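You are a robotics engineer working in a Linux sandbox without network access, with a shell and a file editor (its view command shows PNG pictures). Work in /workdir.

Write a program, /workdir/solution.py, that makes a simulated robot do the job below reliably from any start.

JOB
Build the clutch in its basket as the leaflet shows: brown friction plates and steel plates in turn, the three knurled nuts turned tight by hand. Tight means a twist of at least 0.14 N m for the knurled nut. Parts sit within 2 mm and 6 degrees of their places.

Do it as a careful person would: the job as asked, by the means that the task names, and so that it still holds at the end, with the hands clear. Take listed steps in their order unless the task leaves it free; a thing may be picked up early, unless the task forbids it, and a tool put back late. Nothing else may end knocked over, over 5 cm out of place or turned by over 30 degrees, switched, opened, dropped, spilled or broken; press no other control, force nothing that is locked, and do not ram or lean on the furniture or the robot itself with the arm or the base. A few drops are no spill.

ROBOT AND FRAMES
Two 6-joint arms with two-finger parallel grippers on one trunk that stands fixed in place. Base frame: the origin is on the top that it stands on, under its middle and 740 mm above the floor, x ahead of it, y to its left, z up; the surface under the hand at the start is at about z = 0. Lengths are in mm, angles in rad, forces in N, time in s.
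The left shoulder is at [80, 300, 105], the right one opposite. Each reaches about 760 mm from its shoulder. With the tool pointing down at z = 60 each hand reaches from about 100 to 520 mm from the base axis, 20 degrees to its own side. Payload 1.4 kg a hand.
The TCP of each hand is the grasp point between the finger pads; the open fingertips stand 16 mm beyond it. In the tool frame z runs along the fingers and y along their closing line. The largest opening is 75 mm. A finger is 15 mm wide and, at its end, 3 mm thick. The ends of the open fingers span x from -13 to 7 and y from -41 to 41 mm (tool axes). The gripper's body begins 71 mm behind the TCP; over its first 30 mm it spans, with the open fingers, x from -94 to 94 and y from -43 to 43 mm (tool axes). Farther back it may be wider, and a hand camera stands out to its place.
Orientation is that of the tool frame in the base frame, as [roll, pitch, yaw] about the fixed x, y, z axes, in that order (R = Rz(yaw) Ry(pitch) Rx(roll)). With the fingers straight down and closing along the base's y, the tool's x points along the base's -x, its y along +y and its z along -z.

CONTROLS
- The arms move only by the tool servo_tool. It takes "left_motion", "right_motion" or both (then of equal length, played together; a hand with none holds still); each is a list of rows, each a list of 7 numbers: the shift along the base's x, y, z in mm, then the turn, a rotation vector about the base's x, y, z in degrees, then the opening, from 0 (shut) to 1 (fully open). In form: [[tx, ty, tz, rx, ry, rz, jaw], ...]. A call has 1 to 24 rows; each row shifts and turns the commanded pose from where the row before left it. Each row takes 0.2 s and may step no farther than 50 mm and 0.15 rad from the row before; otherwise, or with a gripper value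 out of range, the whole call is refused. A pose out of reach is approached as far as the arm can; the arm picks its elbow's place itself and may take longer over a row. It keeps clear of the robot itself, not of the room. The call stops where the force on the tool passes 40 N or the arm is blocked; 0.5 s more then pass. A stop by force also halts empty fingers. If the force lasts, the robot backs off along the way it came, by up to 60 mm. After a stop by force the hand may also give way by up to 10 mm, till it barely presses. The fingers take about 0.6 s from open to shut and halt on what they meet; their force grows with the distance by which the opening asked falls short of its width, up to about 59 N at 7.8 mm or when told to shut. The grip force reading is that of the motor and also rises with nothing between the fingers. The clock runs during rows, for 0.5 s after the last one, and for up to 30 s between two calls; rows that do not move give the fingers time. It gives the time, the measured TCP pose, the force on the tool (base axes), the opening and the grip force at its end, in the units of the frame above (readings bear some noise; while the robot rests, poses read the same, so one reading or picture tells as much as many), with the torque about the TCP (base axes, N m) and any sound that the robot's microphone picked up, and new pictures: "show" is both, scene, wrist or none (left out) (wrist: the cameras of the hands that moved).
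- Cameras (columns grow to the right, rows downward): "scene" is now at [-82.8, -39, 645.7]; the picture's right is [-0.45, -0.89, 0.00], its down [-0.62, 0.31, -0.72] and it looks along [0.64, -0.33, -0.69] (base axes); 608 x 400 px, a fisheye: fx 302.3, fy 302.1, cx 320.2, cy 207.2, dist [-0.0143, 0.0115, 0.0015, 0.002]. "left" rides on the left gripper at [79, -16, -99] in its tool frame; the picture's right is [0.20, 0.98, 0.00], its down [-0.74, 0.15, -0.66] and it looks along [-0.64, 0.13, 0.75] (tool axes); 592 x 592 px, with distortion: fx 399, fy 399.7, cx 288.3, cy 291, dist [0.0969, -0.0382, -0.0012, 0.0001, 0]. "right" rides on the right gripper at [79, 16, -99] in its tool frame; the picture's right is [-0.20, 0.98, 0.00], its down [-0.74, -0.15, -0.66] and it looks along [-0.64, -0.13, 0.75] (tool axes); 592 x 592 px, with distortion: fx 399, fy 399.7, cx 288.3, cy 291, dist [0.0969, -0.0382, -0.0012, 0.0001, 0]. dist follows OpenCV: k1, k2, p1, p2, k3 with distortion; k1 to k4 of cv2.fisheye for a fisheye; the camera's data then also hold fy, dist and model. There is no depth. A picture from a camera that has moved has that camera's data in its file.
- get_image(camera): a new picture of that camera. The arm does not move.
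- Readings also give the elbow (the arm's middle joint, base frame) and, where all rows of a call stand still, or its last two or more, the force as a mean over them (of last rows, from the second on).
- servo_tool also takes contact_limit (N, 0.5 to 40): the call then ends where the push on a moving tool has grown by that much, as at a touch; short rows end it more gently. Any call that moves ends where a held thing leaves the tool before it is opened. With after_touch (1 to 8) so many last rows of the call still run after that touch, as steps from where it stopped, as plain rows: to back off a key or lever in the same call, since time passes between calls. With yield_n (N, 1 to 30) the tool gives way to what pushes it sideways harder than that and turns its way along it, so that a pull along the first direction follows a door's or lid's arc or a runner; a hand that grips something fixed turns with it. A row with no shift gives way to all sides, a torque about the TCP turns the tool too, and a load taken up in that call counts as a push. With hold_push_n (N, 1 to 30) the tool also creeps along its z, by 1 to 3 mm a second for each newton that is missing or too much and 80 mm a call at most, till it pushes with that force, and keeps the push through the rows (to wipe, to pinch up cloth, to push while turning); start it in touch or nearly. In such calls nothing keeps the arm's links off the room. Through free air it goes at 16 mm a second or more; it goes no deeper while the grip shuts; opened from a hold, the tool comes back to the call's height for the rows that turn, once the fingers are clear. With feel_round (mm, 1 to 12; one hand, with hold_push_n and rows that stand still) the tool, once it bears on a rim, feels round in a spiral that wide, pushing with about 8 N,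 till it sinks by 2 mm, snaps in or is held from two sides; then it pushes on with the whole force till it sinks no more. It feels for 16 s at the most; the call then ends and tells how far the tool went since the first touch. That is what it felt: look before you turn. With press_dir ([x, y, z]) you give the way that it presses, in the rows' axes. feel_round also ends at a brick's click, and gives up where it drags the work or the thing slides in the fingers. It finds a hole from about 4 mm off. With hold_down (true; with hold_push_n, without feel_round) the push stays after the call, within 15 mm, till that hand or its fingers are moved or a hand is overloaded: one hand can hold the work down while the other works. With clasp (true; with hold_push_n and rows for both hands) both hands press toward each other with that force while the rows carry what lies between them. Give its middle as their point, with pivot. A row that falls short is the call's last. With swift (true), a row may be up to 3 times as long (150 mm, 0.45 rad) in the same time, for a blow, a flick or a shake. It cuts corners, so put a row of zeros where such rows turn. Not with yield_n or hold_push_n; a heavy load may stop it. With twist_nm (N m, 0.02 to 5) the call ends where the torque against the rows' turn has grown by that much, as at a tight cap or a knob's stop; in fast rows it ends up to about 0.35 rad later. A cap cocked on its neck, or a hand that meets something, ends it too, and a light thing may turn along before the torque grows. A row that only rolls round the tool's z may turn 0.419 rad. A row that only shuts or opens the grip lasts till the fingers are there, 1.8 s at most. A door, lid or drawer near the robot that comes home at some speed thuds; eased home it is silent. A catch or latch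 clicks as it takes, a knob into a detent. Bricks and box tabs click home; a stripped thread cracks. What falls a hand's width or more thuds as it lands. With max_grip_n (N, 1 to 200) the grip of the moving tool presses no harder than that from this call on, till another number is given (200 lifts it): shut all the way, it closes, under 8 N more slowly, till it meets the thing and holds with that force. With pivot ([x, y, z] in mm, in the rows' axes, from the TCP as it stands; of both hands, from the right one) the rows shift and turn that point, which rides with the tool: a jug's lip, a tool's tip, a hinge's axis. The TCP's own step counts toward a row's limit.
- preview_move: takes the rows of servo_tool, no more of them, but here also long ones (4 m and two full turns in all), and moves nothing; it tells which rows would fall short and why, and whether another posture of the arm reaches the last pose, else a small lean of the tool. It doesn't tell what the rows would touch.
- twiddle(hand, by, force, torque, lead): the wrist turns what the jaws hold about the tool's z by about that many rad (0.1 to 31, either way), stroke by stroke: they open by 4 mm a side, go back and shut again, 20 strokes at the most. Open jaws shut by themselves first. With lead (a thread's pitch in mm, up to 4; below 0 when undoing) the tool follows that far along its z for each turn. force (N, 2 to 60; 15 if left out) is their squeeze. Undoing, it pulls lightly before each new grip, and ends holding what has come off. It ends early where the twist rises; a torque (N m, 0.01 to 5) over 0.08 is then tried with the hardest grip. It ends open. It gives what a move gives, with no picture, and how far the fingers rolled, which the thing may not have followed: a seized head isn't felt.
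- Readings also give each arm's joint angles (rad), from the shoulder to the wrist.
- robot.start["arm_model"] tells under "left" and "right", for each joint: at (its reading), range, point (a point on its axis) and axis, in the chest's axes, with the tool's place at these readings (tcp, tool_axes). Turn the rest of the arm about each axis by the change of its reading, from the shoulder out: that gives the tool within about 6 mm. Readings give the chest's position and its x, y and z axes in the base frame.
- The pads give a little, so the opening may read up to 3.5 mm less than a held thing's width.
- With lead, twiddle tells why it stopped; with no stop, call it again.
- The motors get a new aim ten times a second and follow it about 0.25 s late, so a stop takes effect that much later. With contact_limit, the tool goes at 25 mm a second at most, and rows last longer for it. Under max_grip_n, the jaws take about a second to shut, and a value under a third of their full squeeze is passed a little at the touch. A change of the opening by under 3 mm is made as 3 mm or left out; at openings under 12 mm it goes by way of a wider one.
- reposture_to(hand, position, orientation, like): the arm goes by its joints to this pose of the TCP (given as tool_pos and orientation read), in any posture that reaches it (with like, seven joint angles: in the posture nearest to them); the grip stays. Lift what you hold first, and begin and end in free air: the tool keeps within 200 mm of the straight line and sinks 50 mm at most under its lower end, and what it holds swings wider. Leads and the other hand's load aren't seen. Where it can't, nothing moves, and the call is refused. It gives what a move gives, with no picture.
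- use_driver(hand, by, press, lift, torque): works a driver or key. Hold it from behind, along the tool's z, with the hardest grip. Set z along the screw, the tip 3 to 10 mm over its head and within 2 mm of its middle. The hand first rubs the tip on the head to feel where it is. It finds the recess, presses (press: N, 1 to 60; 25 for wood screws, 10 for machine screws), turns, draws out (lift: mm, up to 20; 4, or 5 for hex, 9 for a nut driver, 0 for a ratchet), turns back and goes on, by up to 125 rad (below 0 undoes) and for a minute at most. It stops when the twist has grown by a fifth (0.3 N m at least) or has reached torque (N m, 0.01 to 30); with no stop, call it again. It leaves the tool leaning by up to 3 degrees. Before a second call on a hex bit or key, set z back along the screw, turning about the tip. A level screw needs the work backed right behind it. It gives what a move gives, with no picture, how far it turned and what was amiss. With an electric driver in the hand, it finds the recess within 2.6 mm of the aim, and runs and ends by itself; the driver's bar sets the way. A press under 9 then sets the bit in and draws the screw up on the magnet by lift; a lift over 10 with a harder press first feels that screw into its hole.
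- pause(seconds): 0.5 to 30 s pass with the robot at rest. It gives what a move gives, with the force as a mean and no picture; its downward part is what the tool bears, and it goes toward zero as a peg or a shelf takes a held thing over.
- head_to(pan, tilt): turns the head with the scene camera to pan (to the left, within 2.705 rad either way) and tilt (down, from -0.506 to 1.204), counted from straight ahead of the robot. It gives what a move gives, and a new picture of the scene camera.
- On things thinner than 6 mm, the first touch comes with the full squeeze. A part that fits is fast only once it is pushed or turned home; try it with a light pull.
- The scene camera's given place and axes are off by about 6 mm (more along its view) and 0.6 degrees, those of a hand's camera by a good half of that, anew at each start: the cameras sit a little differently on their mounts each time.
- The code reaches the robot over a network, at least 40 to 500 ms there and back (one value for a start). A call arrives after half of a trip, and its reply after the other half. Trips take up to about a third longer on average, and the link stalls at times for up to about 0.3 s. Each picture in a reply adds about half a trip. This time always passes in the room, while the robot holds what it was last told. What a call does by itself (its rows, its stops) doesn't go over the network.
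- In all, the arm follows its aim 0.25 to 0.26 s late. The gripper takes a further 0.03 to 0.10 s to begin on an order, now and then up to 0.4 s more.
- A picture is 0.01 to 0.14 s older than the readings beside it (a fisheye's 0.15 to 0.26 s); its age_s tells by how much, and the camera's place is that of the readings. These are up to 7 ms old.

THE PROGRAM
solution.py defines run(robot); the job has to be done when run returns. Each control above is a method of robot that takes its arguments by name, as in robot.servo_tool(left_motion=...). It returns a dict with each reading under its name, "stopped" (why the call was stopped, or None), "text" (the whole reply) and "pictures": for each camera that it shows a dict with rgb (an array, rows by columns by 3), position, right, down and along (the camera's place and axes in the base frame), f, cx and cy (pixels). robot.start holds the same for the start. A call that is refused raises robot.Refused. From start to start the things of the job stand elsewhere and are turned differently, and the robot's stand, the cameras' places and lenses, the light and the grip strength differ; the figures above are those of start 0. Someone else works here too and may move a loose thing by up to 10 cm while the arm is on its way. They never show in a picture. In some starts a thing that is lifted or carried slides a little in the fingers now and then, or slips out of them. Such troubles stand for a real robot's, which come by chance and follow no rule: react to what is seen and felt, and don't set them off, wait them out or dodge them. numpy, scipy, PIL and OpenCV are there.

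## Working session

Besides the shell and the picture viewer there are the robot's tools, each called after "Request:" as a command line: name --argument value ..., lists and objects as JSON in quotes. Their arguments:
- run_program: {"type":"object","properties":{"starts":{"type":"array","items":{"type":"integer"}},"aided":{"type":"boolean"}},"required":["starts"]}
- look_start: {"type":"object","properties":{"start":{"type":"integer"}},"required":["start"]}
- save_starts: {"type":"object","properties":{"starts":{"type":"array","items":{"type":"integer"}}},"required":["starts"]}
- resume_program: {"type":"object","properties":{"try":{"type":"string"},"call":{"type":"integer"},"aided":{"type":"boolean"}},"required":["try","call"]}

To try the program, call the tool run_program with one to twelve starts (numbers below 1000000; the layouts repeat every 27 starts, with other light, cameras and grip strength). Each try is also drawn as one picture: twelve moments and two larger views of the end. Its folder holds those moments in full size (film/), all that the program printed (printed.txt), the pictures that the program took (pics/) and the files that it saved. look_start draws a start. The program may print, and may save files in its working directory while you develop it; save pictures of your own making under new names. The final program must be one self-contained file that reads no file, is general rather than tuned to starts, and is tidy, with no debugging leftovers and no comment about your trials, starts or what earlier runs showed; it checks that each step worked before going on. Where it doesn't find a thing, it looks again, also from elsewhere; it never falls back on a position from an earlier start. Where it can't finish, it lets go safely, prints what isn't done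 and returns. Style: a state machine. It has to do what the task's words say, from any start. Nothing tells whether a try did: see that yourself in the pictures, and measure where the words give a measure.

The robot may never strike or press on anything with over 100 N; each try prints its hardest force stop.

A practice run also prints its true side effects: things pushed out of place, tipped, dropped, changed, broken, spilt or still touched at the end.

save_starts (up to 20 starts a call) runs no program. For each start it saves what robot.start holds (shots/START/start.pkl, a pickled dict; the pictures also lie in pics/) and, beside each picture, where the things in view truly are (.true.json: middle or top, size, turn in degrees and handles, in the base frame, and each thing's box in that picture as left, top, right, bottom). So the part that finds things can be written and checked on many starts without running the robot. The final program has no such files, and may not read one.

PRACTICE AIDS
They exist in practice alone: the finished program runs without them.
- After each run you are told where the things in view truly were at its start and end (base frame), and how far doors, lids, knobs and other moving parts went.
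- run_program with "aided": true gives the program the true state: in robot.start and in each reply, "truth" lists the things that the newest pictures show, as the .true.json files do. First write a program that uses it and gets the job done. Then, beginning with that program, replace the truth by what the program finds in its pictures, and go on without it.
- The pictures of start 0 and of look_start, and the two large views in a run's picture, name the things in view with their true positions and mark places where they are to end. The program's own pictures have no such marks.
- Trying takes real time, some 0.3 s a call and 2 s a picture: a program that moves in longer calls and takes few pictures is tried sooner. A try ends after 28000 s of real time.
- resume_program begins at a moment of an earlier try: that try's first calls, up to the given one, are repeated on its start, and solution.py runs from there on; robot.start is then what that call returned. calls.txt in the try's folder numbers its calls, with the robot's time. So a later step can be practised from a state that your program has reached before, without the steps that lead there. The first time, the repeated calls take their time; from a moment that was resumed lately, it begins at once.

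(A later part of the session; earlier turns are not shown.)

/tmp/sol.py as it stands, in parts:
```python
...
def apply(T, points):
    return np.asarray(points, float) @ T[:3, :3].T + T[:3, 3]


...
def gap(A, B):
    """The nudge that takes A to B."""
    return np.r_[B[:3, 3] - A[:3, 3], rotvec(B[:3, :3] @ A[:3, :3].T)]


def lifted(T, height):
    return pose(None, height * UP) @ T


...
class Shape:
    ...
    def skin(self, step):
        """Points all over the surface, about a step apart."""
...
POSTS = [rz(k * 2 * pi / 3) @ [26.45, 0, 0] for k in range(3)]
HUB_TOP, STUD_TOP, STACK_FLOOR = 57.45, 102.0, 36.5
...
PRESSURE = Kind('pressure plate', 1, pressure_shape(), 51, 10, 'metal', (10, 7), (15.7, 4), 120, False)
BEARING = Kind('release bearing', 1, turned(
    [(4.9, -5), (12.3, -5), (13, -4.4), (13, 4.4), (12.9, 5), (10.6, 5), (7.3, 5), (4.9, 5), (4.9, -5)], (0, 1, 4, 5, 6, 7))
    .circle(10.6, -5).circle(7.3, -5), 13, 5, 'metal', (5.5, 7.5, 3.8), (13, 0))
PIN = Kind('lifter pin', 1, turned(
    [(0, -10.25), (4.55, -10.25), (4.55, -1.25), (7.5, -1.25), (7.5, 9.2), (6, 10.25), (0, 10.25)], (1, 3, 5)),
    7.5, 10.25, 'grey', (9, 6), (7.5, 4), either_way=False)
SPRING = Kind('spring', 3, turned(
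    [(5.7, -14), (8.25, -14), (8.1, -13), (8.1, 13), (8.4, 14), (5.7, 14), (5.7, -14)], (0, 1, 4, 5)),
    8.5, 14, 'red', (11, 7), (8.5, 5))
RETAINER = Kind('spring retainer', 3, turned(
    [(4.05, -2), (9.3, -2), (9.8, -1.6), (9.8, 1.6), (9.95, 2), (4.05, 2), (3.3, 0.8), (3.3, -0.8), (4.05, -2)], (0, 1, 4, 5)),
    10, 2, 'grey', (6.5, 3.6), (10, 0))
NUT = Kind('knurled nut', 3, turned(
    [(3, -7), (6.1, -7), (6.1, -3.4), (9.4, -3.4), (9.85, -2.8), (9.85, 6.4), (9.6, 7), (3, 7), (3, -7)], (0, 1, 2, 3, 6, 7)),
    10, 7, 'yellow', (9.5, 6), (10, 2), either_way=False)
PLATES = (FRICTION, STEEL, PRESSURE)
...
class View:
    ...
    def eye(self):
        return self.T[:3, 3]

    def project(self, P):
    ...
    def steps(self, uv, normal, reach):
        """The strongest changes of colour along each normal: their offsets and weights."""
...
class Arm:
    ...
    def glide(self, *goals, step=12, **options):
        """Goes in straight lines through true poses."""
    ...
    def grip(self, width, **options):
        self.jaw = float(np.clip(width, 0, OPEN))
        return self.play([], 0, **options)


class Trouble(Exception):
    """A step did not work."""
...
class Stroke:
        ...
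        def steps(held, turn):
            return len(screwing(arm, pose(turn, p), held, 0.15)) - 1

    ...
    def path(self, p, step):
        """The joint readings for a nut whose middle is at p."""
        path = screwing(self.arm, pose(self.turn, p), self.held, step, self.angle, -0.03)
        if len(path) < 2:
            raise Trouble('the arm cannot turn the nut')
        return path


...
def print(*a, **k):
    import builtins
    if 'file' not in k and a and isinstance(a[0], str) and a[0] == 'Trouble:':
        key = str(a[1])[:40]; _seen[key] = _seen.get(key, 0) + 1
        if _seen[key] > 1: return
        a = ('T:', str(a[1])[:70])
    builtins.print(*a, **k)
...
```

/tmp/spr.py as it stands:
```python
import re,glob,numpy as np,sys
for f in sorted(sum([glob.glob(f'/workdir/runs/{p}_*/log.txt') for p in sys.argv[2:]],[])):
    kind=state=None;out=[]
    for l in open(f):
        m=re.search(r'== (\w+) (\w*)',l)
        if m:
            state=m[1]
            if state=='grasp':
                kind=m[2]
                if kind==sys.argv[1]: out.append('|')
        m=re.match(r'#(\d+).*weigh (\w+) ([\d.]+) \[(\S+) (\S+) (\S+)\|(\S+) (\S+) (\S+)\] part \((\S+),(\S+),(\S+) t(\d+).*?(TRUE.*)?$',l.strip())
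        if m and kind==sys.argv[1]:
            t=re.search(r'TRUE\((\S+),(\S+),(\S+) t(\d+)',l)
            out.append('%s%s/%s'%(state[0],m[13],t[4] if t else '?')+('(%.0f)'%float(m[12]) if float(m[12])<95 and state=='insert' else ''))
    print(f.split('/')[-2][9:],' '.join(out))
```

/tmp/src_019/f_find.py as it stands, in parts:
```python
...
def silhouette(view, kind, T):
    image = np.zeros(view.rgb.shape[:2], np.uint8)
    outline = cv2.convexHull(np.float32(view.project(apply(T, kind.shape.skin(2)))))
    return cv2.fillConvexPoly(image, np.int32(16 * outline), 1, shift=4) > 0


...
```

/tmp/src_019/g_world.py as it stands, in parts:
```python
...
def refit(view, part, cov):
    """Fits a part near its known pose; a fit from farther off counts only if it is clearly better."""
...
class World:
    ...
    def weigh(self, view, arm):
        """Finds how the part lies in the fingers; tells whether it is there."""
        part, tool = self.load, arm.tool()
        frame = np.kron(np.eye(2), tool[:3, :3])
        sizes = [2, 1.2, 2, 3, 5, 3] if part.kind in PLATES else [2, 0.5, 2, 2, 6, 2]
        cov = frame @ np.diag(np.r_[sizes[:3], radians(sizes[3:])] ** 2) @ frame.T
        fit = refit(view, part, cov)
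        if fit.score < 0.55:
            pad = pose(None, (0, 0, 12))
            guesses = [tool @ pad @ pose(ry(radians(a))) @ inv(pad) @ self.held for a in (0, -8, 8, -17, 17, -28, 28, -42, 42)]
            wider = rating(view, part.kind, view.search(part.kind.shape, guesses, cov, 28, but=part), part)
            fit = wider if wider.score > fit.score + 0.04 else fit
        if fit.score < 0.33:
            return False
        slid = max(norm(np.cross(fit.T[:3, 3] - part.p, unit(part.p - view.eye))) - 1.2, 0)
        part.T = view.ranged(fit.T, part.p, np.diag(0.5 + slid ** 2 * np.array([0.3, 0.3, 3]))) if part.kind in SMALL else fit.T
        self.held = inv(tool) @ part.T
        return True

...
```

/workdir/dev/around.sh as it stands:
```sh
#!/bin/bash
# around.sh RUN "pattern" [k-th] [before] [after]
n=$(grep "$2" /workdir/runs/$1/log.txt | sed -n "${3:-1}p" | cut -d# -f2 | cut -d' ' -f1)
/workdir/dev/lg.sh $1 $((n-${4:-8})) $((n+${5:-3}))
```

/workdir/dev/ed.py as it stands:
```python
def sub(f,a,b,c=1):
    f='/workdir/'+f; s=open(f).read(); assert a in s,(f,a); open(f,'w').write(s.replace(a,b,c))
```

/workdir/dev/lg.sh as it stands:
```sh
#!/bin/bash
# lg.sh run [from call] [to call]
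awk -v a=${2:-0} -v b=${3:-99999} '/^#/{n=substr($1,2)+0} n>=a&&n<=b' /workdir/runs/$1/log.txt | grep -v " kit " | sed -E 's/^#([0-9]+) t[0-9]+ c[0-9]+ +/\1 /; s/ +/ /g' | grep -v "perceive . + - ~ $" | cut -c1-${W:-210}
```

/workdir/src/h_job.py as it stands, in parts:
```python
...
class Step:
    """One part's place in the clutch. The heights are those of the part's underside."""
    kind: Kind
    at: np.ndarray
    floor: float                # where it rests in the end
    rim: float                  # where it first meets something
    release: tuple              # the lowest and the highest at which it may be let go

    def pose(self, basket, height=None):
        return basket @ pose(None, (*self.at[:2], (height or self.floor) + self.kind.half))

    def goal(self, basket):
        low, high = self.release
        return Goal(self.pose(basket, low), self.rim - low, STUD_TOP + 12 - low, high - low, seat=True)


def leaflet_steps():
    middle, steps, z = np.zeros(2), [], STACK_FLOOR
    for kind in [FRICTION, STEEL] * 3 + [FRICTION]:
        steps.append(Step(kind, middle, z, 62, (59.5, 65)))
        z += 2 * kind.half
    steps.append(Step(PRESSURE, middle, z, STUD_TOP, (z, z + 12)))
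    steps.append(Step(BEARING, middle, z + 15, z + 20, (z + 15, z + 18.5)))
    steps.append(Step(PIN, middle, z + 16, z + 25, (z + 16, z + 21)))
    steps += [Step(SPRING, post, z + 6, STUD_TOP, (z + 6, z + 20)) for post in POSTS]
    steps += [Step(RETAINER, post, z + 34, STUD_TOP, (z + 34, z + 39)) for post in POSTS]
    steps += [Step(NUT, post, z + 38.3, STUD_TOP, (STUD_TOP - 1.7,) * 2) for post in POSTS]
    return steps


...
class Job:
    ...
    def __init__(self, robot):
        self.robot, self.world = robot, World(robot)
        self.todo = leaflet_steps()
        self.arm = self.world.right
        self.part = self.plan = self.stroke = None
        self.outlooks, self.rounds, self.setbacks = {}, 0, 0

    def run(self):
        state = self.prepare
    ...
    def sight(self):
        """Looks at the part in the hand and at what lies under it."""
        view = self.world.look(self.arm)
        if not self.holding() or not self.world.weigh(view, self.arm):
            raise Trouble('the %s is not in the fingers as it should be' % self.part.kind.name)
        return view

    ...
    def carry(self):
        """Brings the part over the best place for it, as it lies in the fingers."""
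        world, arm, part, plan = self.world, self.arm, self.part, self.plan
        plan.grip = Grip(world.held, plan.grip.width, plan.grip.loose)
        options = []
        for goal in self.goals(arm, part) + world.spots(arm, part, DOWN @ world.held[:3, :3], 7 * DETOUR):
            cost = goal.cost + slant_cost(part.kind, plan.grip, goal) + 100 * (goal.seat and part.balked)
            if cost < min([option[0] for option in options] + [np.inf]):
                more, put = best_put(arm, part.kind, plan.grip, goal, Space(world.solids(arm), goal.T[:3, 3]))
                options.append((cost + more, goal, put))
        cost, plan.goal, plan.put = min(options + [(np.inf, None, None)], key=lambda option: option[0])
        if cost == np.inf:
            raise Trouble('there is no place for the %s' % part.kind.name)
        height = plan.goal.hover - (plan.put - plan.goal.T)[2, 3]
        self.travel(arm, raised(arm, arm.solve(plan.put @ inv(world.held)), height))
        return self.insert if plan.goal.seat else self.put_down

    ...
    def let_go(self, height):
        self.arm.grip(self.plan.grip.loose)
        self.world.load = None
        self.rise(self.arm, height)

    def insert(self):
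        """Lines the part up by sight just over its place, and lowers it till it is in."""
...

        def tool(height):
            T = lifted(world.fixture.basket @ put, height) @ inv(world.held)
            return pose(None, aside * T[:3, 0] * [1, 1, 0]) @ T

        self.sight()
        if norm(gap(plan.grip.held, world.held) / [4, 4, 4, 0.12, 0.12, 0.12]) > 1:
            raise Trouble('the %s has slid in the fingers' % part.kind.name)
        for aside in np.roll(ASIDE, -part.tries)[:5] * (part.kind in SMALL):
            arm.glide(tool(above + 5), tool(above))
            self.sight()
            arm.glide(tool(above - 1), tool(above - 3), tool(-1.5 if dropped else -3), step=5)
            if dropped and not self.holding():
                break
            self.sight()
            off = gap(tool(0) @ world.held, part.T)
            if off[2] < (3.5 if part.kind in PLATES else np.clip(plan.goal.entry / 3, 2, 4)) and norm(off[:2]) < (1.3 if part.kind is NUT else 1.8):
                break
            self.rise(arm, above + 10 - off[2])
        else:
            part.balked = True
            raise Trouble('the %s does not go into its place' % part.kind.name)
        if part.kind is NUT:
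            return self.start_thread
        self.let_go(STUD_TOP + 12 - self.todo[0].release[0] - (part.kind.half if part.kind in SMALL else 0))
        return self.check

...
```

```bash
cd /workdir; dev/around.sh 023_start147 "is not in the fingers" 1 25 30 | cut -c1-230; dev/around.sh 023_start149 "does not go into" 1 28 22 | cut -c1-230
```

```text
55 grip 0 -> 14.7 tool (60.1,134.3,23.2 t180 y-138)
57 weigh True 0.53 [-0.1 0.3 -0.0|-0.8 -0.1 -0.0] part (28.0,164.1,55.9 t4 y42) w14.7 F [2.2 2.7 0.6] TRUE(28.0,164.0,56.0 t4 y-78 z[50.0, 62.0])
57 == carry 
58 == insert 
59 weigh True 0.57 [0.2 -0.1 -0.3|0.0 0.3 -0.1] part (-0.7,0.3,117.6 t1 y0) w14.7 F [-0.4 0.5 -0.6] TRUE(-1.0,0.0,118.0 t1 y-120 z[116.0, 120.0])
61 weigh True 0.51 [-0.0 0.1 0.3|0.0 -0.4 0.2] part (0.6,0.5,69.0 t1 y0) w14.7 F [-0.5 -0.2 -0.2] TRUE(0.0,0.0,69.0 t1 y-120 z[68.0, 71.0])
63 weigh True 0.54 [0.1 -0.1 -0.3|0.5 0.0 0.0] part (0.8,-0.2,64.7 t1 y0) w14.7 F [ 0.2 -0.3 0.2] TRUE(1.0,0.0,65.0 t1 y-120 z[63.0, 67.0])
64 grip 25 -> 24.8 tool (2.6,-43.8,74.6 t179 y-180)
65 == check 
66 seated S 0.66 n0 (0.3,0.4,39.9 t0 y0) off [0.3 0.4 -0.6|-0.1 0.2 0.0] TRUE(0.0,0.0,40.0 t0 y-120 z[39.0, 41.0]) turn 0.1
66 == choose todo17
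66 == inspect F(-110.6,304.8,13.6 t0 y48)s1.4TRUE(-110.0,305.0,14.0 t0 y-102 z[12.0, 15.0]) 
66 plan F(-110.6,304.8,13.6 t0 y48)s1.4 r cost 7.8 slant 15 w69 held [ 1.84 0. 13.24] q [1.33 1.03 0.64 1.22 1.63 0.34] -> seat (0.0,0.0,62.5 t0 y0)
68 == grasp F(-110.0,305.0,13.7 t0 y48)s2.3TRUE(-110.0,305.0,14.0 t0 y-102 z[12.0, 15.0]) 
75 grip 75 -> 71.4 tool (-109.8,303.9,28.6 t165 y-122)
77 !! TROUBLE the friction plate is not in the fingers as it should be
77 == recover 
79 perceive r + F(-111.6,308.6,15.0 t0 y50)s0.8 - ~ 
85 == choose todo17
85 == inspect F(-111.3,309.1,14.1 t0 y50)s1.0TRUE(-111.0,309.0,14.0 t0 y-100 z[12.0, 15.0]) 
85 plan F(-111.3,309.1,14.1 t0 y50)s1.0 r cost 7.9 slant 8 w19 held [-0.54 48. 15.52] q [1.19 0.94 0.85 1.38 1.42 1.38] -> seat (0.0,0.0,61.0 t0 y0)
87 == grasp F(-110.9,309.7,12.8 t1 y50)s2.0TRUE(-111.0,309.0,14.0 t0 y-100 z[12.0, 15.0]) 
92 grip 0 -> 17.8 tool (-117.7,262.8,28.5 t172 y170)
94 weigh True 0.65 [0.1 0.1 -0.6|-0.3 0.4 -0.9] part (-111.1,308.1,49.5 t3 y-9) w17.8 F [-0.4 0.1 -1.3] TRUE(-111.0,307.0,50.0 t3 y-99 z[45.0, 55.0])
94 == carry 
95 == insert 
96 weigh True 0.60 [0.0 0.0 0.1|0.0 0.2 -0.1] part (2.8,-1.2,115.3 t0 y0) w17.8 F [ 0.2 -0.2 -0.4] TRUE(3.0,-1.0,115.0 t0 y-90 z[113.0, 117.0])
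98 weigh True 0.67 [0.1 -0.0 -0.0|0.0 0.1 -0.0] part (2.2,-1.8,66.1 t0 y-0) w17.8 F [ 0.3 -0.5 -0.2] TRUE(2.0,-2.0,66.0 t1 y-90 z[64.0, 68.0])
100 weigh True 0.64 [-0.0 0.0 0.1|0.1 -0.0 0.0] part (0.3,0.1,58.7 t0 y0) w17.8 F [ 0.1 0.5 -0.1] TRUE(0.0,0.0,59.0 t0 y-90 z[57.0, 61.0])
101 grip 28 -> 27.6 tool (0.8,-49.1,73.9 t173 y179)
102 == check 
103 seated F 0.60 n0 (0.5,0.2,42.5 t0 y0) off [0.5 0.2 -0.5|0.4 -0.0 0.4] TRUE(0.0,0.0,43.0 t0 y-90 z[41.0, 44.0]) turn 0.0
103 == choose todo16
103 == inspect S(-110.0,-305.1,13.3 t0 y4)s1.0TRUE(-110.0,-305.0,13.0 t0 y-86 z[12.0, 14.0]) 
103 plan S(-110.0,-305.1,13.3 t0 y4)s1.0 r cost 1.9 slant 0 w16 held [ 0.5 43. 15.3] q [-1.08 -0.32 2.48 0.99 1.58 0.45] -> seat (0.0,0.0,60.5 t0 y0)
105 == grasp S(-109.8,-305.4,12.5 t1 y4)s2.1TRUE(-110.0,-305.0,13.0 t0 y-86 z[12.0, 14.0]) 
195 weigh True 0.58 [-0.6 0.2 -0.6|0.1 0.1 -0.4] part (30.0,162.9,63.2 t1 y-6) w31.0 F [-0.7 1. -2.2] TRUE(29.7,164.0,63.0 t1 y-216 z[52.0, 74.0])
195 == carry 
196 == insert 
197 weigh True 0.57 [-0.1 -0.2 0.4|-0.2 -0.5 -0.8] part (-0.2,1.1,123.5 t1 y1) w31.0 F [-1.5 -1.2 -2.6] TRUE(-0.7,0.7,124.0 t0 y-210 z[114.0, 134.0])
199 weigh True 0.58 [0.0 -0.0 -0.0|0.0 0.0 0.1] part (-0.1,1.1,114.4 t0 y1) w31.0 F [1. 0.1 0.2] TRUE(-0.7,0.7,115.0 t1 y-210 z[104.0, 126.0])
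201 weigh True 0.57 [0.1 0.1 -0.2|0.3 0.2 0.5] part (1.4,-0.2,70.1 t1 y0) w31.0 F [1.9 0.7 2.2] TRUE(0.7,-0.7,70.0 t1 y-210 z[60.0, 81.0])
204 weigh True 0.58 [-0.1 -0.0 0.2|-0.2 -0.1 -0.3] part (0.2,0.2,111.2 t0 y0) w31.0 F [ 2.6 0.8 -1.2] TRUE(-0.0,-0.0,112.0 t1 y-210 z[101.0, 122.0])
206 weigh True 0.57 [0.1 0.0 -0.2|0.3 0.3 0.5] part (1.4,-0.2,70.2 t1 y0) w31.0 F [3.4 1.1 3.2] TRUE(0.7,-0.7,70.0 t0 y-210 z[60.0, 81.0])
209 weigh True 0.58 [-0.1 -0.0 0.3|-0.2 -0.2 -0.2] part (0.1,0.8,112.9 t0 y-0) w31.0 F [1.4 0.1 0.1] TRUE(-0.7,0.7,113.0 t1 y-211 z[103.0, 124.0])
211 weigh True 0.60 [0.1 0.1 -0.4|0.0 0.4 -0.1] part (1.2,-0.2,73.2 t1 y0) w31.0 F [3. 1.3 4.7] TRUE(0.7,-0.7,73.0 t0 y-210 z[63.0, 84.0])
214 weigh True 0.58 [-0.1 -0.1 0.3|-0.0 -0.4 -0.2] part (0.3,0.5,112.0 t0 y-0) w31.0 F [-0.5 0. -1.6] TRUE(-0.0,-0.0,112.0 t1 y-211 z[102.0, 123.0])
216 weigh True 0.60 [0.1 0.1 -0.2|0.1 0.3 0.2] part (1.2,-0.2,73.6 t1 y-0) w31.0 F [2.6 1.7 5. ] TRUE(0.7,-0.7,74.0 t1 y-211 z[63.0, 84.0])
219 weigh True 0.58 [-0.1 -0.1 0.3|-0.1 -0.4 -0.6] part (0.7,-0.8,112.7 t0 y-0) w31.0 F [-1.1 -0.7 -0.2] TRUE(-0.0,-1.4,113.0 t1 y-211 z[103.0, 124.0])
221 weigh True 0.60 [0.1 0.1 -0.3|0.1 0.3 0.7] part (1.1,-0.3,74.2 t1 y-0) w30.7 F [4.1 1. 6.7] TRUE(0.7,-0.7,74.0 t1 y-211 z[64.0, 85.0])
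222 !! TROUBLE the pressure plate does not go into its place
222 == recover 
224 weigh True 0.56 [-0.1 -0.1 0.3|-0.2 -0.3 -0.8] part (-0.6,-0.9,123.8 t0 y-1) w31.0 F [-2. 0.4 -2.2] TRUE(-1.4,-1.4,124.0 t1 y-212 z[113.0, 135.0])
224 == carry 
225 == put_down 
226 weigh True 0.58 [0.1 0.2 -0.4|0.2 0.6 1.0] part (29.2,165.3,69.0 t1 y-7) w31.0 F [ 0.2 0.6 -1.1] TRUE(28.3,165.5,69.0 t1 y-218 z[58.0, 80.0])
228 grip 40 -> 40.9 tool (27.7,163.8,36.7 t172 y173)
230 perceive r + - ~ PP(28.7,162.7,21.7 t0 y-7)s2.2
230 == choose todo12
230 == inspect PP(28.7,162.7,21.7 t0 y-7)s2.2TRUE(28.3,164.0,22.0 t0 y-217 z[12.0, 32.0]) 
230 plan PP(28.7,162.7,21.7 t0 y-7)s2.2 r cost 6.0 slant 8 w31 held [ 1.71 0. 16.74] q [ 0.67 0.38 1.71 0.97 1.56 -0.01] -> seat (0.0,0.0,64.5 t0 y-0)
232 == grasp PP(28.7,162.6,21.6 t0 y-7)s2.2TRUE(28.3,164.0,22.0 t0 y-217 z[12.0, 32.0]) 
236 grip 0 -> 30.7 tool (28.6,163.7,38.7 t172 y173)
238 weigh True 0.58 [-0.3 0.3 -0.2|-0.1 0.4 0.1] part (27.4,163.7,59.2 t1 y-7) w30.7 F [ 0.1 0.4 -2.3] TRUE(26.9,165.5,59.0 t1 y-217 z[48.0, 71.0])
238 == carry 
239 == insert 
240 weigh True 0.57 [-0.1 -0.1 0.4|0.0 -0.5 -0.1] part (-1.8,2.4,121.9 t0 y-1) w30.7 F [-2.4 -1. -2.9] TRUE(-2.8,1.4,122.0 t0 y-211 z[112.0, 133.0])
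242 weigh True 0.56 [0.1 -0.0 -0.0|-0.1 0.0 -0.6] part (-0.1,1.0,116.1 t0 y0) w30.7 F [ 0.4 0.8 -0.6] TRUE(-0.7,0.7,116.0 t0 y-210 z[106.0, 127.0])
244 weigh True 0.56 [0.2 0.1 -0.4|0.1 0.3 0.5] part (0.9,0.5,65.0 t0 y-1) w30.7 F [1.5 1.3 1.4] TRUE(0.7,-0.7,65.0 t0 y-211 z[54.0, 75.0])
```

```bash
cd /workdir; cat src/a_geometry.py; for k in nut ret pin bear; do python /tmp/spr.py $k 023 | head -12; done
```

```text
"""Builds the clutch in its basket: plates, pressure plate, bearing, pin, springs, retainers and nuts.

Everything is reckoned in the frame of the work fixture: the origin on the table under the basket,
x toward the racks, z up. Edge models of the fixture and of the parts are fitted to the pictures;
the fits on the fixture also correct the arms' readings. A state machine finds each part, clears it,
takes it, lines it up over its place by sight, sets it and checks it.
"""
from contextlib import suppress
from dataclasses import dataclass, field
from itertools import combinations, islice, product

import cv2
import numpy as np
from numpy import cos, pi, radians, sin
from numpy.linalg import inv, norm
from scipy.spatial import ConvexHull, cKDTree

# ---------------------------------------------------------------- geometry

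UP = np.array([0.0, 0.0, 1.0])
DOWN = np.diag([-1.0, 1.0, -1.0])


def unit(v):
    v = np.asarray(v, float)
    return v / (norm(v, axis=-1, keepdims=True) + 1e-12)


def rx(a):
    return np.array([[1, 0, 0], [0, cos(a), -sin(a)], [0, sin(a), cos(a)]])


def ry(a):
    return np.array([[cos(a), 0, sin(a)], [0, 1, 0], [-sin(a), 0, cos(a)]])


def rz(a):
    return np.array([[cos(a), -sin(a), 0], [sin(a), cos(a), 0], [0, 0, 1]])


def rot(v):
    return cv2.Rodrigues(np.array(v, float))[0]


def rotvec(R):
    v = np.array([R[2, 1] - R[1, 2], R[0, 2] - R[2, 0], R[1, 0] - R[0, 1]]) / 2
    c = (np.trace(R) - 1) / 2
    if c < -0.99:
        return cv2.Rodrigues(np.array(R, float))[0].ravel()
    return v * np.arctan2(norm(v), c) / norm(v) if norm(v) > 1e-9 else v


def swing(a, b):
    """The shortest turn that takes direction a to direction b."""
    a, b = unit(a), unit(b)
    axis = np.cross(a, b)
    if norm(axis) < 1e-6 and a @ b < 0:
        return rot(pi * unit(np.cross(a, [0.6, 0.8, 0.01])))
    return rot(unit(axis) * np.arctan2(norm(axis), a @ b))


def pose(R=None, p=(0, 0, 0)):
    T = np.eye(4)
    T[:3, 3] = p
    if R is not None:
        T[:3, :3] = R
    return T


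def apply(T, points):
    return np.asarray(points, float) @ T[:3, :3].T + T[:3, 3]


def nudge(T, d):
    """T shifted by d[:3] and turned about its own origin by d[3:]."""
    return pose(rot(d[3:]) @ T[:3, :3], T[:3, 3] + d[:3])


def gap(A, B):
    """The nudge that takes A to B."""
    return np.r_[B[:3, 3] - A[:3, 3], rotvec(B[:3, :3] @ A[:3, :3].T)]


def lifted(T, height):
    return pose(None, height * UP) @ T


def tilt(T):
    """Degrees between a thing's axis and the vertical."""
    return np.degrees(np.arccos(np.clip(T[2, 2], -1, 1)))


def spread(xy, z, lean, yaw):
    """A pose's covariance from its standard deviations in mm and degrees."""
    return np.diag(np.r_[xy, xy, z, radians([lean, lean, yaw])] ** 2)


def box(xs, ys, zs):
    """Corners of a box; the first four go round its face at zs[0]."""
    round_about = ((0, 0), (1, 0), (1, 1), (0, 1))
    return np.array([(xs[i], ys[j], z) for z in zs for i, j in round_about], float)


def faces(corners):
    return np.unique(ConvexHull(corners).equations.round(3), axis=0)

132 | g2/? p4/? | g3/? i2/? i0/? i2/? s2/? | | | g2/? p1/? | g1/? i1/? i3/? i2/? s1/? | g92/? p90/? | g86/? p1/? | g3/? i1/? i0/? i3/? s2/?
133 | g2/2 i4/? i1/? i1/? s2/? | g3/0 i3/? i3/? i2/? s3/? | g2/1 i0/0 i1/? i2/? s2/?
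134 | g2/? i0/? i0/? i2/? s2/? | g3/? i1/? i0/? i2/? s1/? | g2/? i0/? i1/? i2/? s2/?
139 | g6/4 i0/? i4/? i2/? s1/0 | g5/4 i0/? i1/? i3/? s2/? | g2/0 p0/2 | g3/1 i0/? i0/? i3/? s1/?
142 | g3/0 i0/? i0/? i2/? s1/? | g1/0 p0/1 | g2/2 i2/? i1/? i2/? s3/? | g3/0 p4/3 | g1/0 i2/? i3/? i2/? s3/?
144 | g4/1 i0/? i0/? i2/? s1/0 | g3/2 i4/? i3/? i2/? s2/0 | g91/90 p94/93 | g87/89 p1/4 | g1/0 i2/0 i0/0 i0/0 s1/0
146 | g3/0 i0/? i0/? i2/? s2/? | g1/2 i1/? i4/? i3/? s3/? | g1/1 p0/0 | g1/1 i0/? i4/? i1/? s1/?
147 | g68/73 p90/94 | g2/1 i0/? i4/? i2/? s1/? | g2/0 i4/? i4/? i2/? s3/? | g39/37 i0/? i0/? i2/? s2/?
149 | g5/4 i1/? i0/0 i3/? s2/? | g3/4 i1/1 i1/2 i2/0 s2/0 | g1/0 p3/0 | g4/0 i0/? i0/? i3/0 s1/?
150 | g2/2 p0/1 | g1/0 i1/? i4/? i2/? s2/? | g1/1 p1/0 | g3/0 i2/? i4/? i1/? i1/? i2/? s3/? | g4/3 i0/? i4/? i2/? s2/?
154 
158 | g4/1 i1/? i1/? i2/? s2/? | g3/1 i4/? i3/? i2/? s3/? | g3/0 i1/? i1/? i2/? s1/?
132 | g3/? i2/? i1/? i1/?(92) | g4/? i3/? i1/? i0/?(90) | g3/? i3/? i0/? i1/?(92)
133 | g4/2 i3/2 i1/2 i2/3(92) | g2/3 i1/0 i1/1 i2/2(92) | g2/1 i1/2 i1/2 i1/1(91)
134 | g3/? i1/? i1/? i1/?(92) | g4/? i1/? i1/? i3/?(92) | g5/? i2/? i3/? i1/?(92)
139 | g6/8 i3/4 i6/2 i1/3(92) | g5/5 i1/2 i4/1 i3/3(92) | g5/3 i1/2 i5/1 i1/3(91)
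142 | g6/6 i5/6 i1/2 i4/1(92) | g5/4 i4/1 i1/3 i0/3(92) | g4/3 i4/2 i1/2 i1/2(91)
144 | g3/4 i3/0 i1/3 i2/3(92) | g1/0 i1/1 i2/0 i1/2(92) | g3/2 i2/4 i2/3 i5/2(92)
146 | g3/1 i3/2 i2/3 i2/3(92) | g1/1 i1/1 i2/1 i2/2(92) | g3/3 i4/0 i0/4 i0/4(92)
147 | g3/4 i4/1 i1/3 i1/3(92) | g2/2 i1/1 i2/1 i1/3(90) | g2/2 i2/1 i1/2 i3/1(92)
149 | g4/3 i5/3 i1/3 i1/3(92) | g5/5 i4/1 i1/3 i1/3(92) | g5/4 i3/4 i1/2 i2/2(92)
150 | g6/5 i1/1 i3/2 i1/2(91) | g3/4 i3/3 i3/3 i1/3(91) | g4/4 i3/0 i0/3 i1/3(92)
154 
158 | g4/3 i1/2 i1/3 i0/4(92) | g2/1 i2/2 i2/1 i2/2(92) | g1/1 i3/1 i1/3 i5/3(88)
132 | g1/? i1/? i3/?(91) i1/?(81)
133 | g1/1 i0/0 i0/1(95) i0/0(90) i1/0(92) i3/0(82)
134 | g1/? i1/? i1/?(94) i3/?(81)
139 | g3/2 i1/1 i0/0(94) i0/1(84)
142 | g5/5 i1/1 i0/1(93) i2/1(83)
144 | g1/1 i0/0 i1/0(93) i3/1(82)
146 | g89/89 p4/5 | g0/0 i1/1 i1/0(93) i3/1(81)
147 | g1/1 i0/0 i0/0 i4/0(82)
149 | g1/3 p1/3 | g1/1 i0/1 i0/0(93) i1/1(81)
150 | g4/3 i0/1 i1/1(94) i1/1(81)
154 
158 | g1/1 i0/0 i0/0(93) i2/0(81)
132 | g3/? i1/? i4/?(82) i1/?(79)
133 | g0/0 i0/1 i1/1(84) i1/0(77)
134 | g1/? i1/? i1/?(84) i0/?(77)
139 | g34/31 i0/2 i1/2(82) i0/3(77)
142 | g4/0 p54/50 | g2/0 i5/4 i2/0(86) i1/1(76)
144 | g2/0 i2/2 i1/2(82) i0/1(76)
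146 | g1/0 i0/1 i1/1(82) i1/1(78)
147 | g2/1 i1/2 i0/2(82) i1/1(78)
149 | g0/0 i0/1 i1/1(83) i1/1(78)
150 | g55/54 p2/0 | g1/1 i1/2 i1/1(81) i1/1(76)
154 | g1/1 i1/2 i1/2(83) i2/2(77)
158 | g35/33 p5/8 | g0/0 i1/1 i1/1(84) i1/1(77)
```

```bash
cd /workdir; python - <<'E'
import sys; sys.path.insert(0,'dev')
from ed import sub
sub('src/g_world.py','''        """Finds how the part lies in the fingers; tells whether it is there."""
        part, tool = self.load, arm.tool()
        frame = np.kron(np.eye(2), tool[:3, :3])
        sizes = [2, 1.2, 2, 3, 5, 3] if part.kind in PLATES else [2, 0.5, 2, 2, 6, 2]
        cov = frame @ np.diag(np.r_[sizes[:3], radians(sizes[3:])] ** 2) @ frame.T
        fit = refit(view, part, cov)
''','''        """Finds how the part lies in the fingers; tells whether it is there.

        A spring's coils offer an edge to almost any pose, so its fit is kept close to the turn that it had.
        """
        part, tool = self.load, arm.tool()
        frame = np.kron(np.eye(2), tool[:3, :3])
        sizes = np.array([2, 1.2, 2, 3, 5, 3] if part.kind in PLATES else [2, 0.5, 2, 2, 6, 2]) * np.repeat([1, radians(1)], 3)
        cov, stiff = (frame @ np.diag((sizes * np.repeat([1, share], 3)) ** 2) @ frame.T for share in (1, 0.3))
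        fit = refit(view, part, stiff if part.kind is SPRING else cov)
''')
sub('src/g_world.py',"fit = wider if wider.score > fit.score + 0.04 else fit\n        if fit.score < 0.33:","fit = wider if wider.score > fit.score + 0.04 + 0.2 * norm(gap(part.T, wider.T)[3:]) else fit\n        if fit.score < 0.33:")
sub('src/g_world.py',"for share in (1, 0.3))","for k in (1, 0.3))")
sub('src/g_world.py',"np.repeat([1, share], 3)","np.repeat([1, k], 3)")
sub('src/f_find.py',"np.float32(view.project(apply(T, kind.shape.skin(2))))","np.float32(view.project(apply(T, kind.shape.skin(2))).clip(-2000, 2000))")
sub('src/h_job.py','''    release: tuple              # the lowest and the highest at which it may be let go
''','''    release: tuple              # the lowest and the highest at which it may be let go
    slack: tuple                # how far aside and how far short of its aim it may stop, and still be in
''')
sub('src/h_job.py','''        steps.append(Step(kind, middle, z, 62, (59.5, 65)))
        z += 2 * kind.half
    steps.append(Step(PRESSURE, middle, z, STUD_TOP, (z, z + 12)))
    steps.append(Step(BEARING, middle, z + 15, z + 20, (z + 15, z + 18.5)))
    steps.append(Step(PIN, middle, z + 16, z + 25, (z + 16, z + 21)))
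    steps += [Step(SPRING, post, z + 6, STUD_TOP, (z + 6, z + 20)) for post in POSTS]
    steps += [Step(RETAINER, post, z + 34, STUD_TOP, (z + 34, z + 39)) for post in POSTS]
    steps += [Step(NUT, post, z + 38.3, STUD_TOP, (STUD_TOP - 1.7,) * 2) for post in POSTS]
''','''        steps.append(Step(kind, middle, z, 62, (59.5, 65), (1.8, 3.5)))
        z += 2 * kind.half
    steps.append(Step(PRESSURE, middle, z, STUD_TOP, (z, z + 12), (2.5, 7)))
    steps.append(Step(BEARING, middle, z + 15, z + 20, (z + 15, z + 18.5), (1.8, 2)))
    steps.append(Step(PIN, middle, z + 16, z + 25, (z + 16, z + 21), (1.8, 3)))
    steps += [Step(SPRING, post, z + 6, STUD_TOP, (z + 6, z + 20), (4, 11)) for post in POSTS]
    steps += [Step(RETAINER, post, z + 34, STUD_TOP, (z + 34, z + 39), (2.5, 4)) for post in POSTS]
    steps += [Step(NUT, post, z + 38.3, STUD_TOP, (STUD_TOP - 1.7,) * 2, (1.3, 2)) for post in POSTS]
''')
sub('src/h_job.py','''        world, arm, part, plan = self.world, self.arm, self.part, self.plan
        above = max(''','''        world, arm, part, plan, step = self.world, self.arm, self.part, self.plan, self.todo[0]
        above = max(''')
sub('src/h_job.py','''        def tool(height):
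            T = lifted(world.fixture.basket @ put, height) @ inv(world.held)
            return pose(None, aside * T[:3, 0] * [1, 1, 0]) @ T

        self.sight()
        if norm(gap(plan.grip.held, world.held) / [4, 4, 4, 0.12, 0.12, 0.12]) > 1:
            raise Trouble('the %s has slid in the fingers' % part.kind.name)
        for aside''','''        def tool(height):
            if norm(gap(plan.grip.held, world.held) / np.repeat([4.5, 0.15], 3)) > 1:
                raise Trouble('the %s has slid in the fingers' % part.kind.name)
            T = lifted(world.fixture.basket @ put, height) @ inv(world.held)
            return pose(None, aside * T[:3, 0] * [1, 1, 0]) @ T

        self.sight()
        for aside''')
sub('src/h_job.py','''            off = gap(tool(0) @ world.held, part.T)
            if off[2] < (3.5 if part.kind in PLATES else np.clip(plan.goal.entry / 3, 2, 4)) and norm(off[:2]) < (1.3 if part.kind is NUT else 1.8):
                break
''','''            off = gap(world.fixture.basket @ put, part.T)
            if norm(off[:2]) < step.slack[0] + abs(aside) / 2 and off[2] < step.slack[1]:
                break
''')
sub('src/h_job.py',"self.let_go(STUD_TOP + 12 - self.todo[0].release[0] -","self.let_go(STUD_TOP + 12 - step.release[0] -")
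E
grep -n "Refused" src/*.py
```

```text
src/h_job.py:62:            except (Trouble, self.robot.Refused) as trouble:
src/h_job.py:67:        with suppress(Trouble, self.robot.Refused):
src/h_job.py:538:            with suppress(Trouble, self.robot.Refused):
src/h_job.py:542:            with suppress(Trouble, self.robot.Refused):
```

```bash
cd /workdir; python - <<'E'
import sys; sys.path.insert(0,'dev')
from ed import sub
sub('src/h_job.py','''        def tool(height):
            if norm(gap(plan.grip.held, world.held) / np.repeat([4.5, 0.15], 3)) > 1:
                raise Trouble('the %s has slid in the fingers' % part.kind.name)
            T = lifted(world.fixture.basket @ put, height) @ inv(world.held)
            return pose(None, aside * T[:3, 0] * [1, 1, 0]) @ T
''','''        def tool(height):
            T = lifted(world.fixture.basket @ put, height) @ inv(world.held)
            return pose(None, aside * T[:3, 0] * [1, 1, 0]) @ T

        def lower(*heights, **options):
            if norm(gap(plan.grip.held, world.held) / np.repeat([4.5, 0.15], 3)) > 1:
                raise Trouble('the %s has slid in the fingers' % part.kind.name)
            arm.glide(*map(tool, heights), **options)
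''')
sub('src/h_job.py',"arm.glide(tool(above + 5), tool(above))","lower(above + 5, above)")
sub('src/h_job.py',"arm.glide(tool(above - 1), tool(above - 3), tool(-1.5 if dropped else -3), step=5)","lower(above - 1, above - 3, -1.5 if dropped else -3, step=5)")
sub('src/h_job.py','''            off = gap(world.fixture.basket @ put, part.T)
            if norm(off[:2]) < step.slack[0] + abs(aside) / 2 and off[2] < step.slack[1]:''','''            off = gap(tool(0) @ world.held, part.T)
            if norm(off[:2]) < step.slack[0] and off[2] < step.slack[1]:''')
# numeric mishaps count as setbacks
sub('src/h_job.py',"except (Trouble, self.robot.Refused) as trouble:","except self.mishaps as trouble:")
sub('src/h_job.py',"suppress(Trouble, self.robot.Refused)","suppress(*self.mishaps)",9)
sub('src/h_job.py',"""        self.outlooks, self.rounds, self.setbacks = {}, 0, 0
""","""        self.outlooks, self.rounds, self.setbacks = {}, 0, 0
        self.mishaps = Trouble, robot.Refused, LinAlgError, QhullError, cv2.error
""")
sub('src/a_geometry.py',"from numpy.linalg import inv, norm\nfrom scipy.spatial import ConvexHull, cKDTree","from numpy.linalg import LinAlgError, inv, norm\nfrom scipy.spatial import ConvexHull, QhullError, cKDTree")
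E
python -c "import scipy; print(scipy.__version__); from scipy.spatial import QhullError"; cat dev/logproxy.py
```

```text
1.16.1

# ======== dev only
import pickle as _pk, time as _tm, os as _os
class Proxy:
    def __init__(s, robot):
        s._r = robot; s.start = robot.start; s.Refused = robot.Refused; s.n = 0; s._f = open('calls.pkl', 'wb'); s.last = robot.start
        _pk.dump(('start', {}, robot.start), s._f)
    def __getattr__(s, name):
        f = getattr(s._r, name)
        def call(**kw):
            s.n += 1
            try: r = f(**kw)
            except s._r.Refused as e:
                _pk.dump((name, kw, str(e)), s._f); s._f.flush(); raise
            q = dict(r)
            if q.get('pictures'): q['pictures'] = {k: {**v, 'rgb': cv2.imencode('.png', v['rgb'])[1]} for k, v in q['pictures'].items()}
            _pk.dump((name, kw, q), s._f); s._f.flush(); s.last = r
            if name not in ('servo_tool', 'head_to'): log('   CALL', name, kw, text(r))
            return r
        return call
np.set_printoptions(precision=2, suppress=True, linewidth=170)
def draw(view, shape, T, img=None, scale=2, col=(0, 255, 0), but=None):
    if img is None: img = cv2.resize(view.rgb, None, fx=scale, fy=scale, interpolation=cv2.INTER_CUBIC)
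    P, _ = view.edges(shape, T, but)
    if len(P):
        for u in (view.project(apply(T, P)) + .5) * scale - .5: cv2.circle(img, (int(u[0] * 16), int(u[1] * 16)), 12, col, -1, cv2.LINE_AA, 4)
    return img
```

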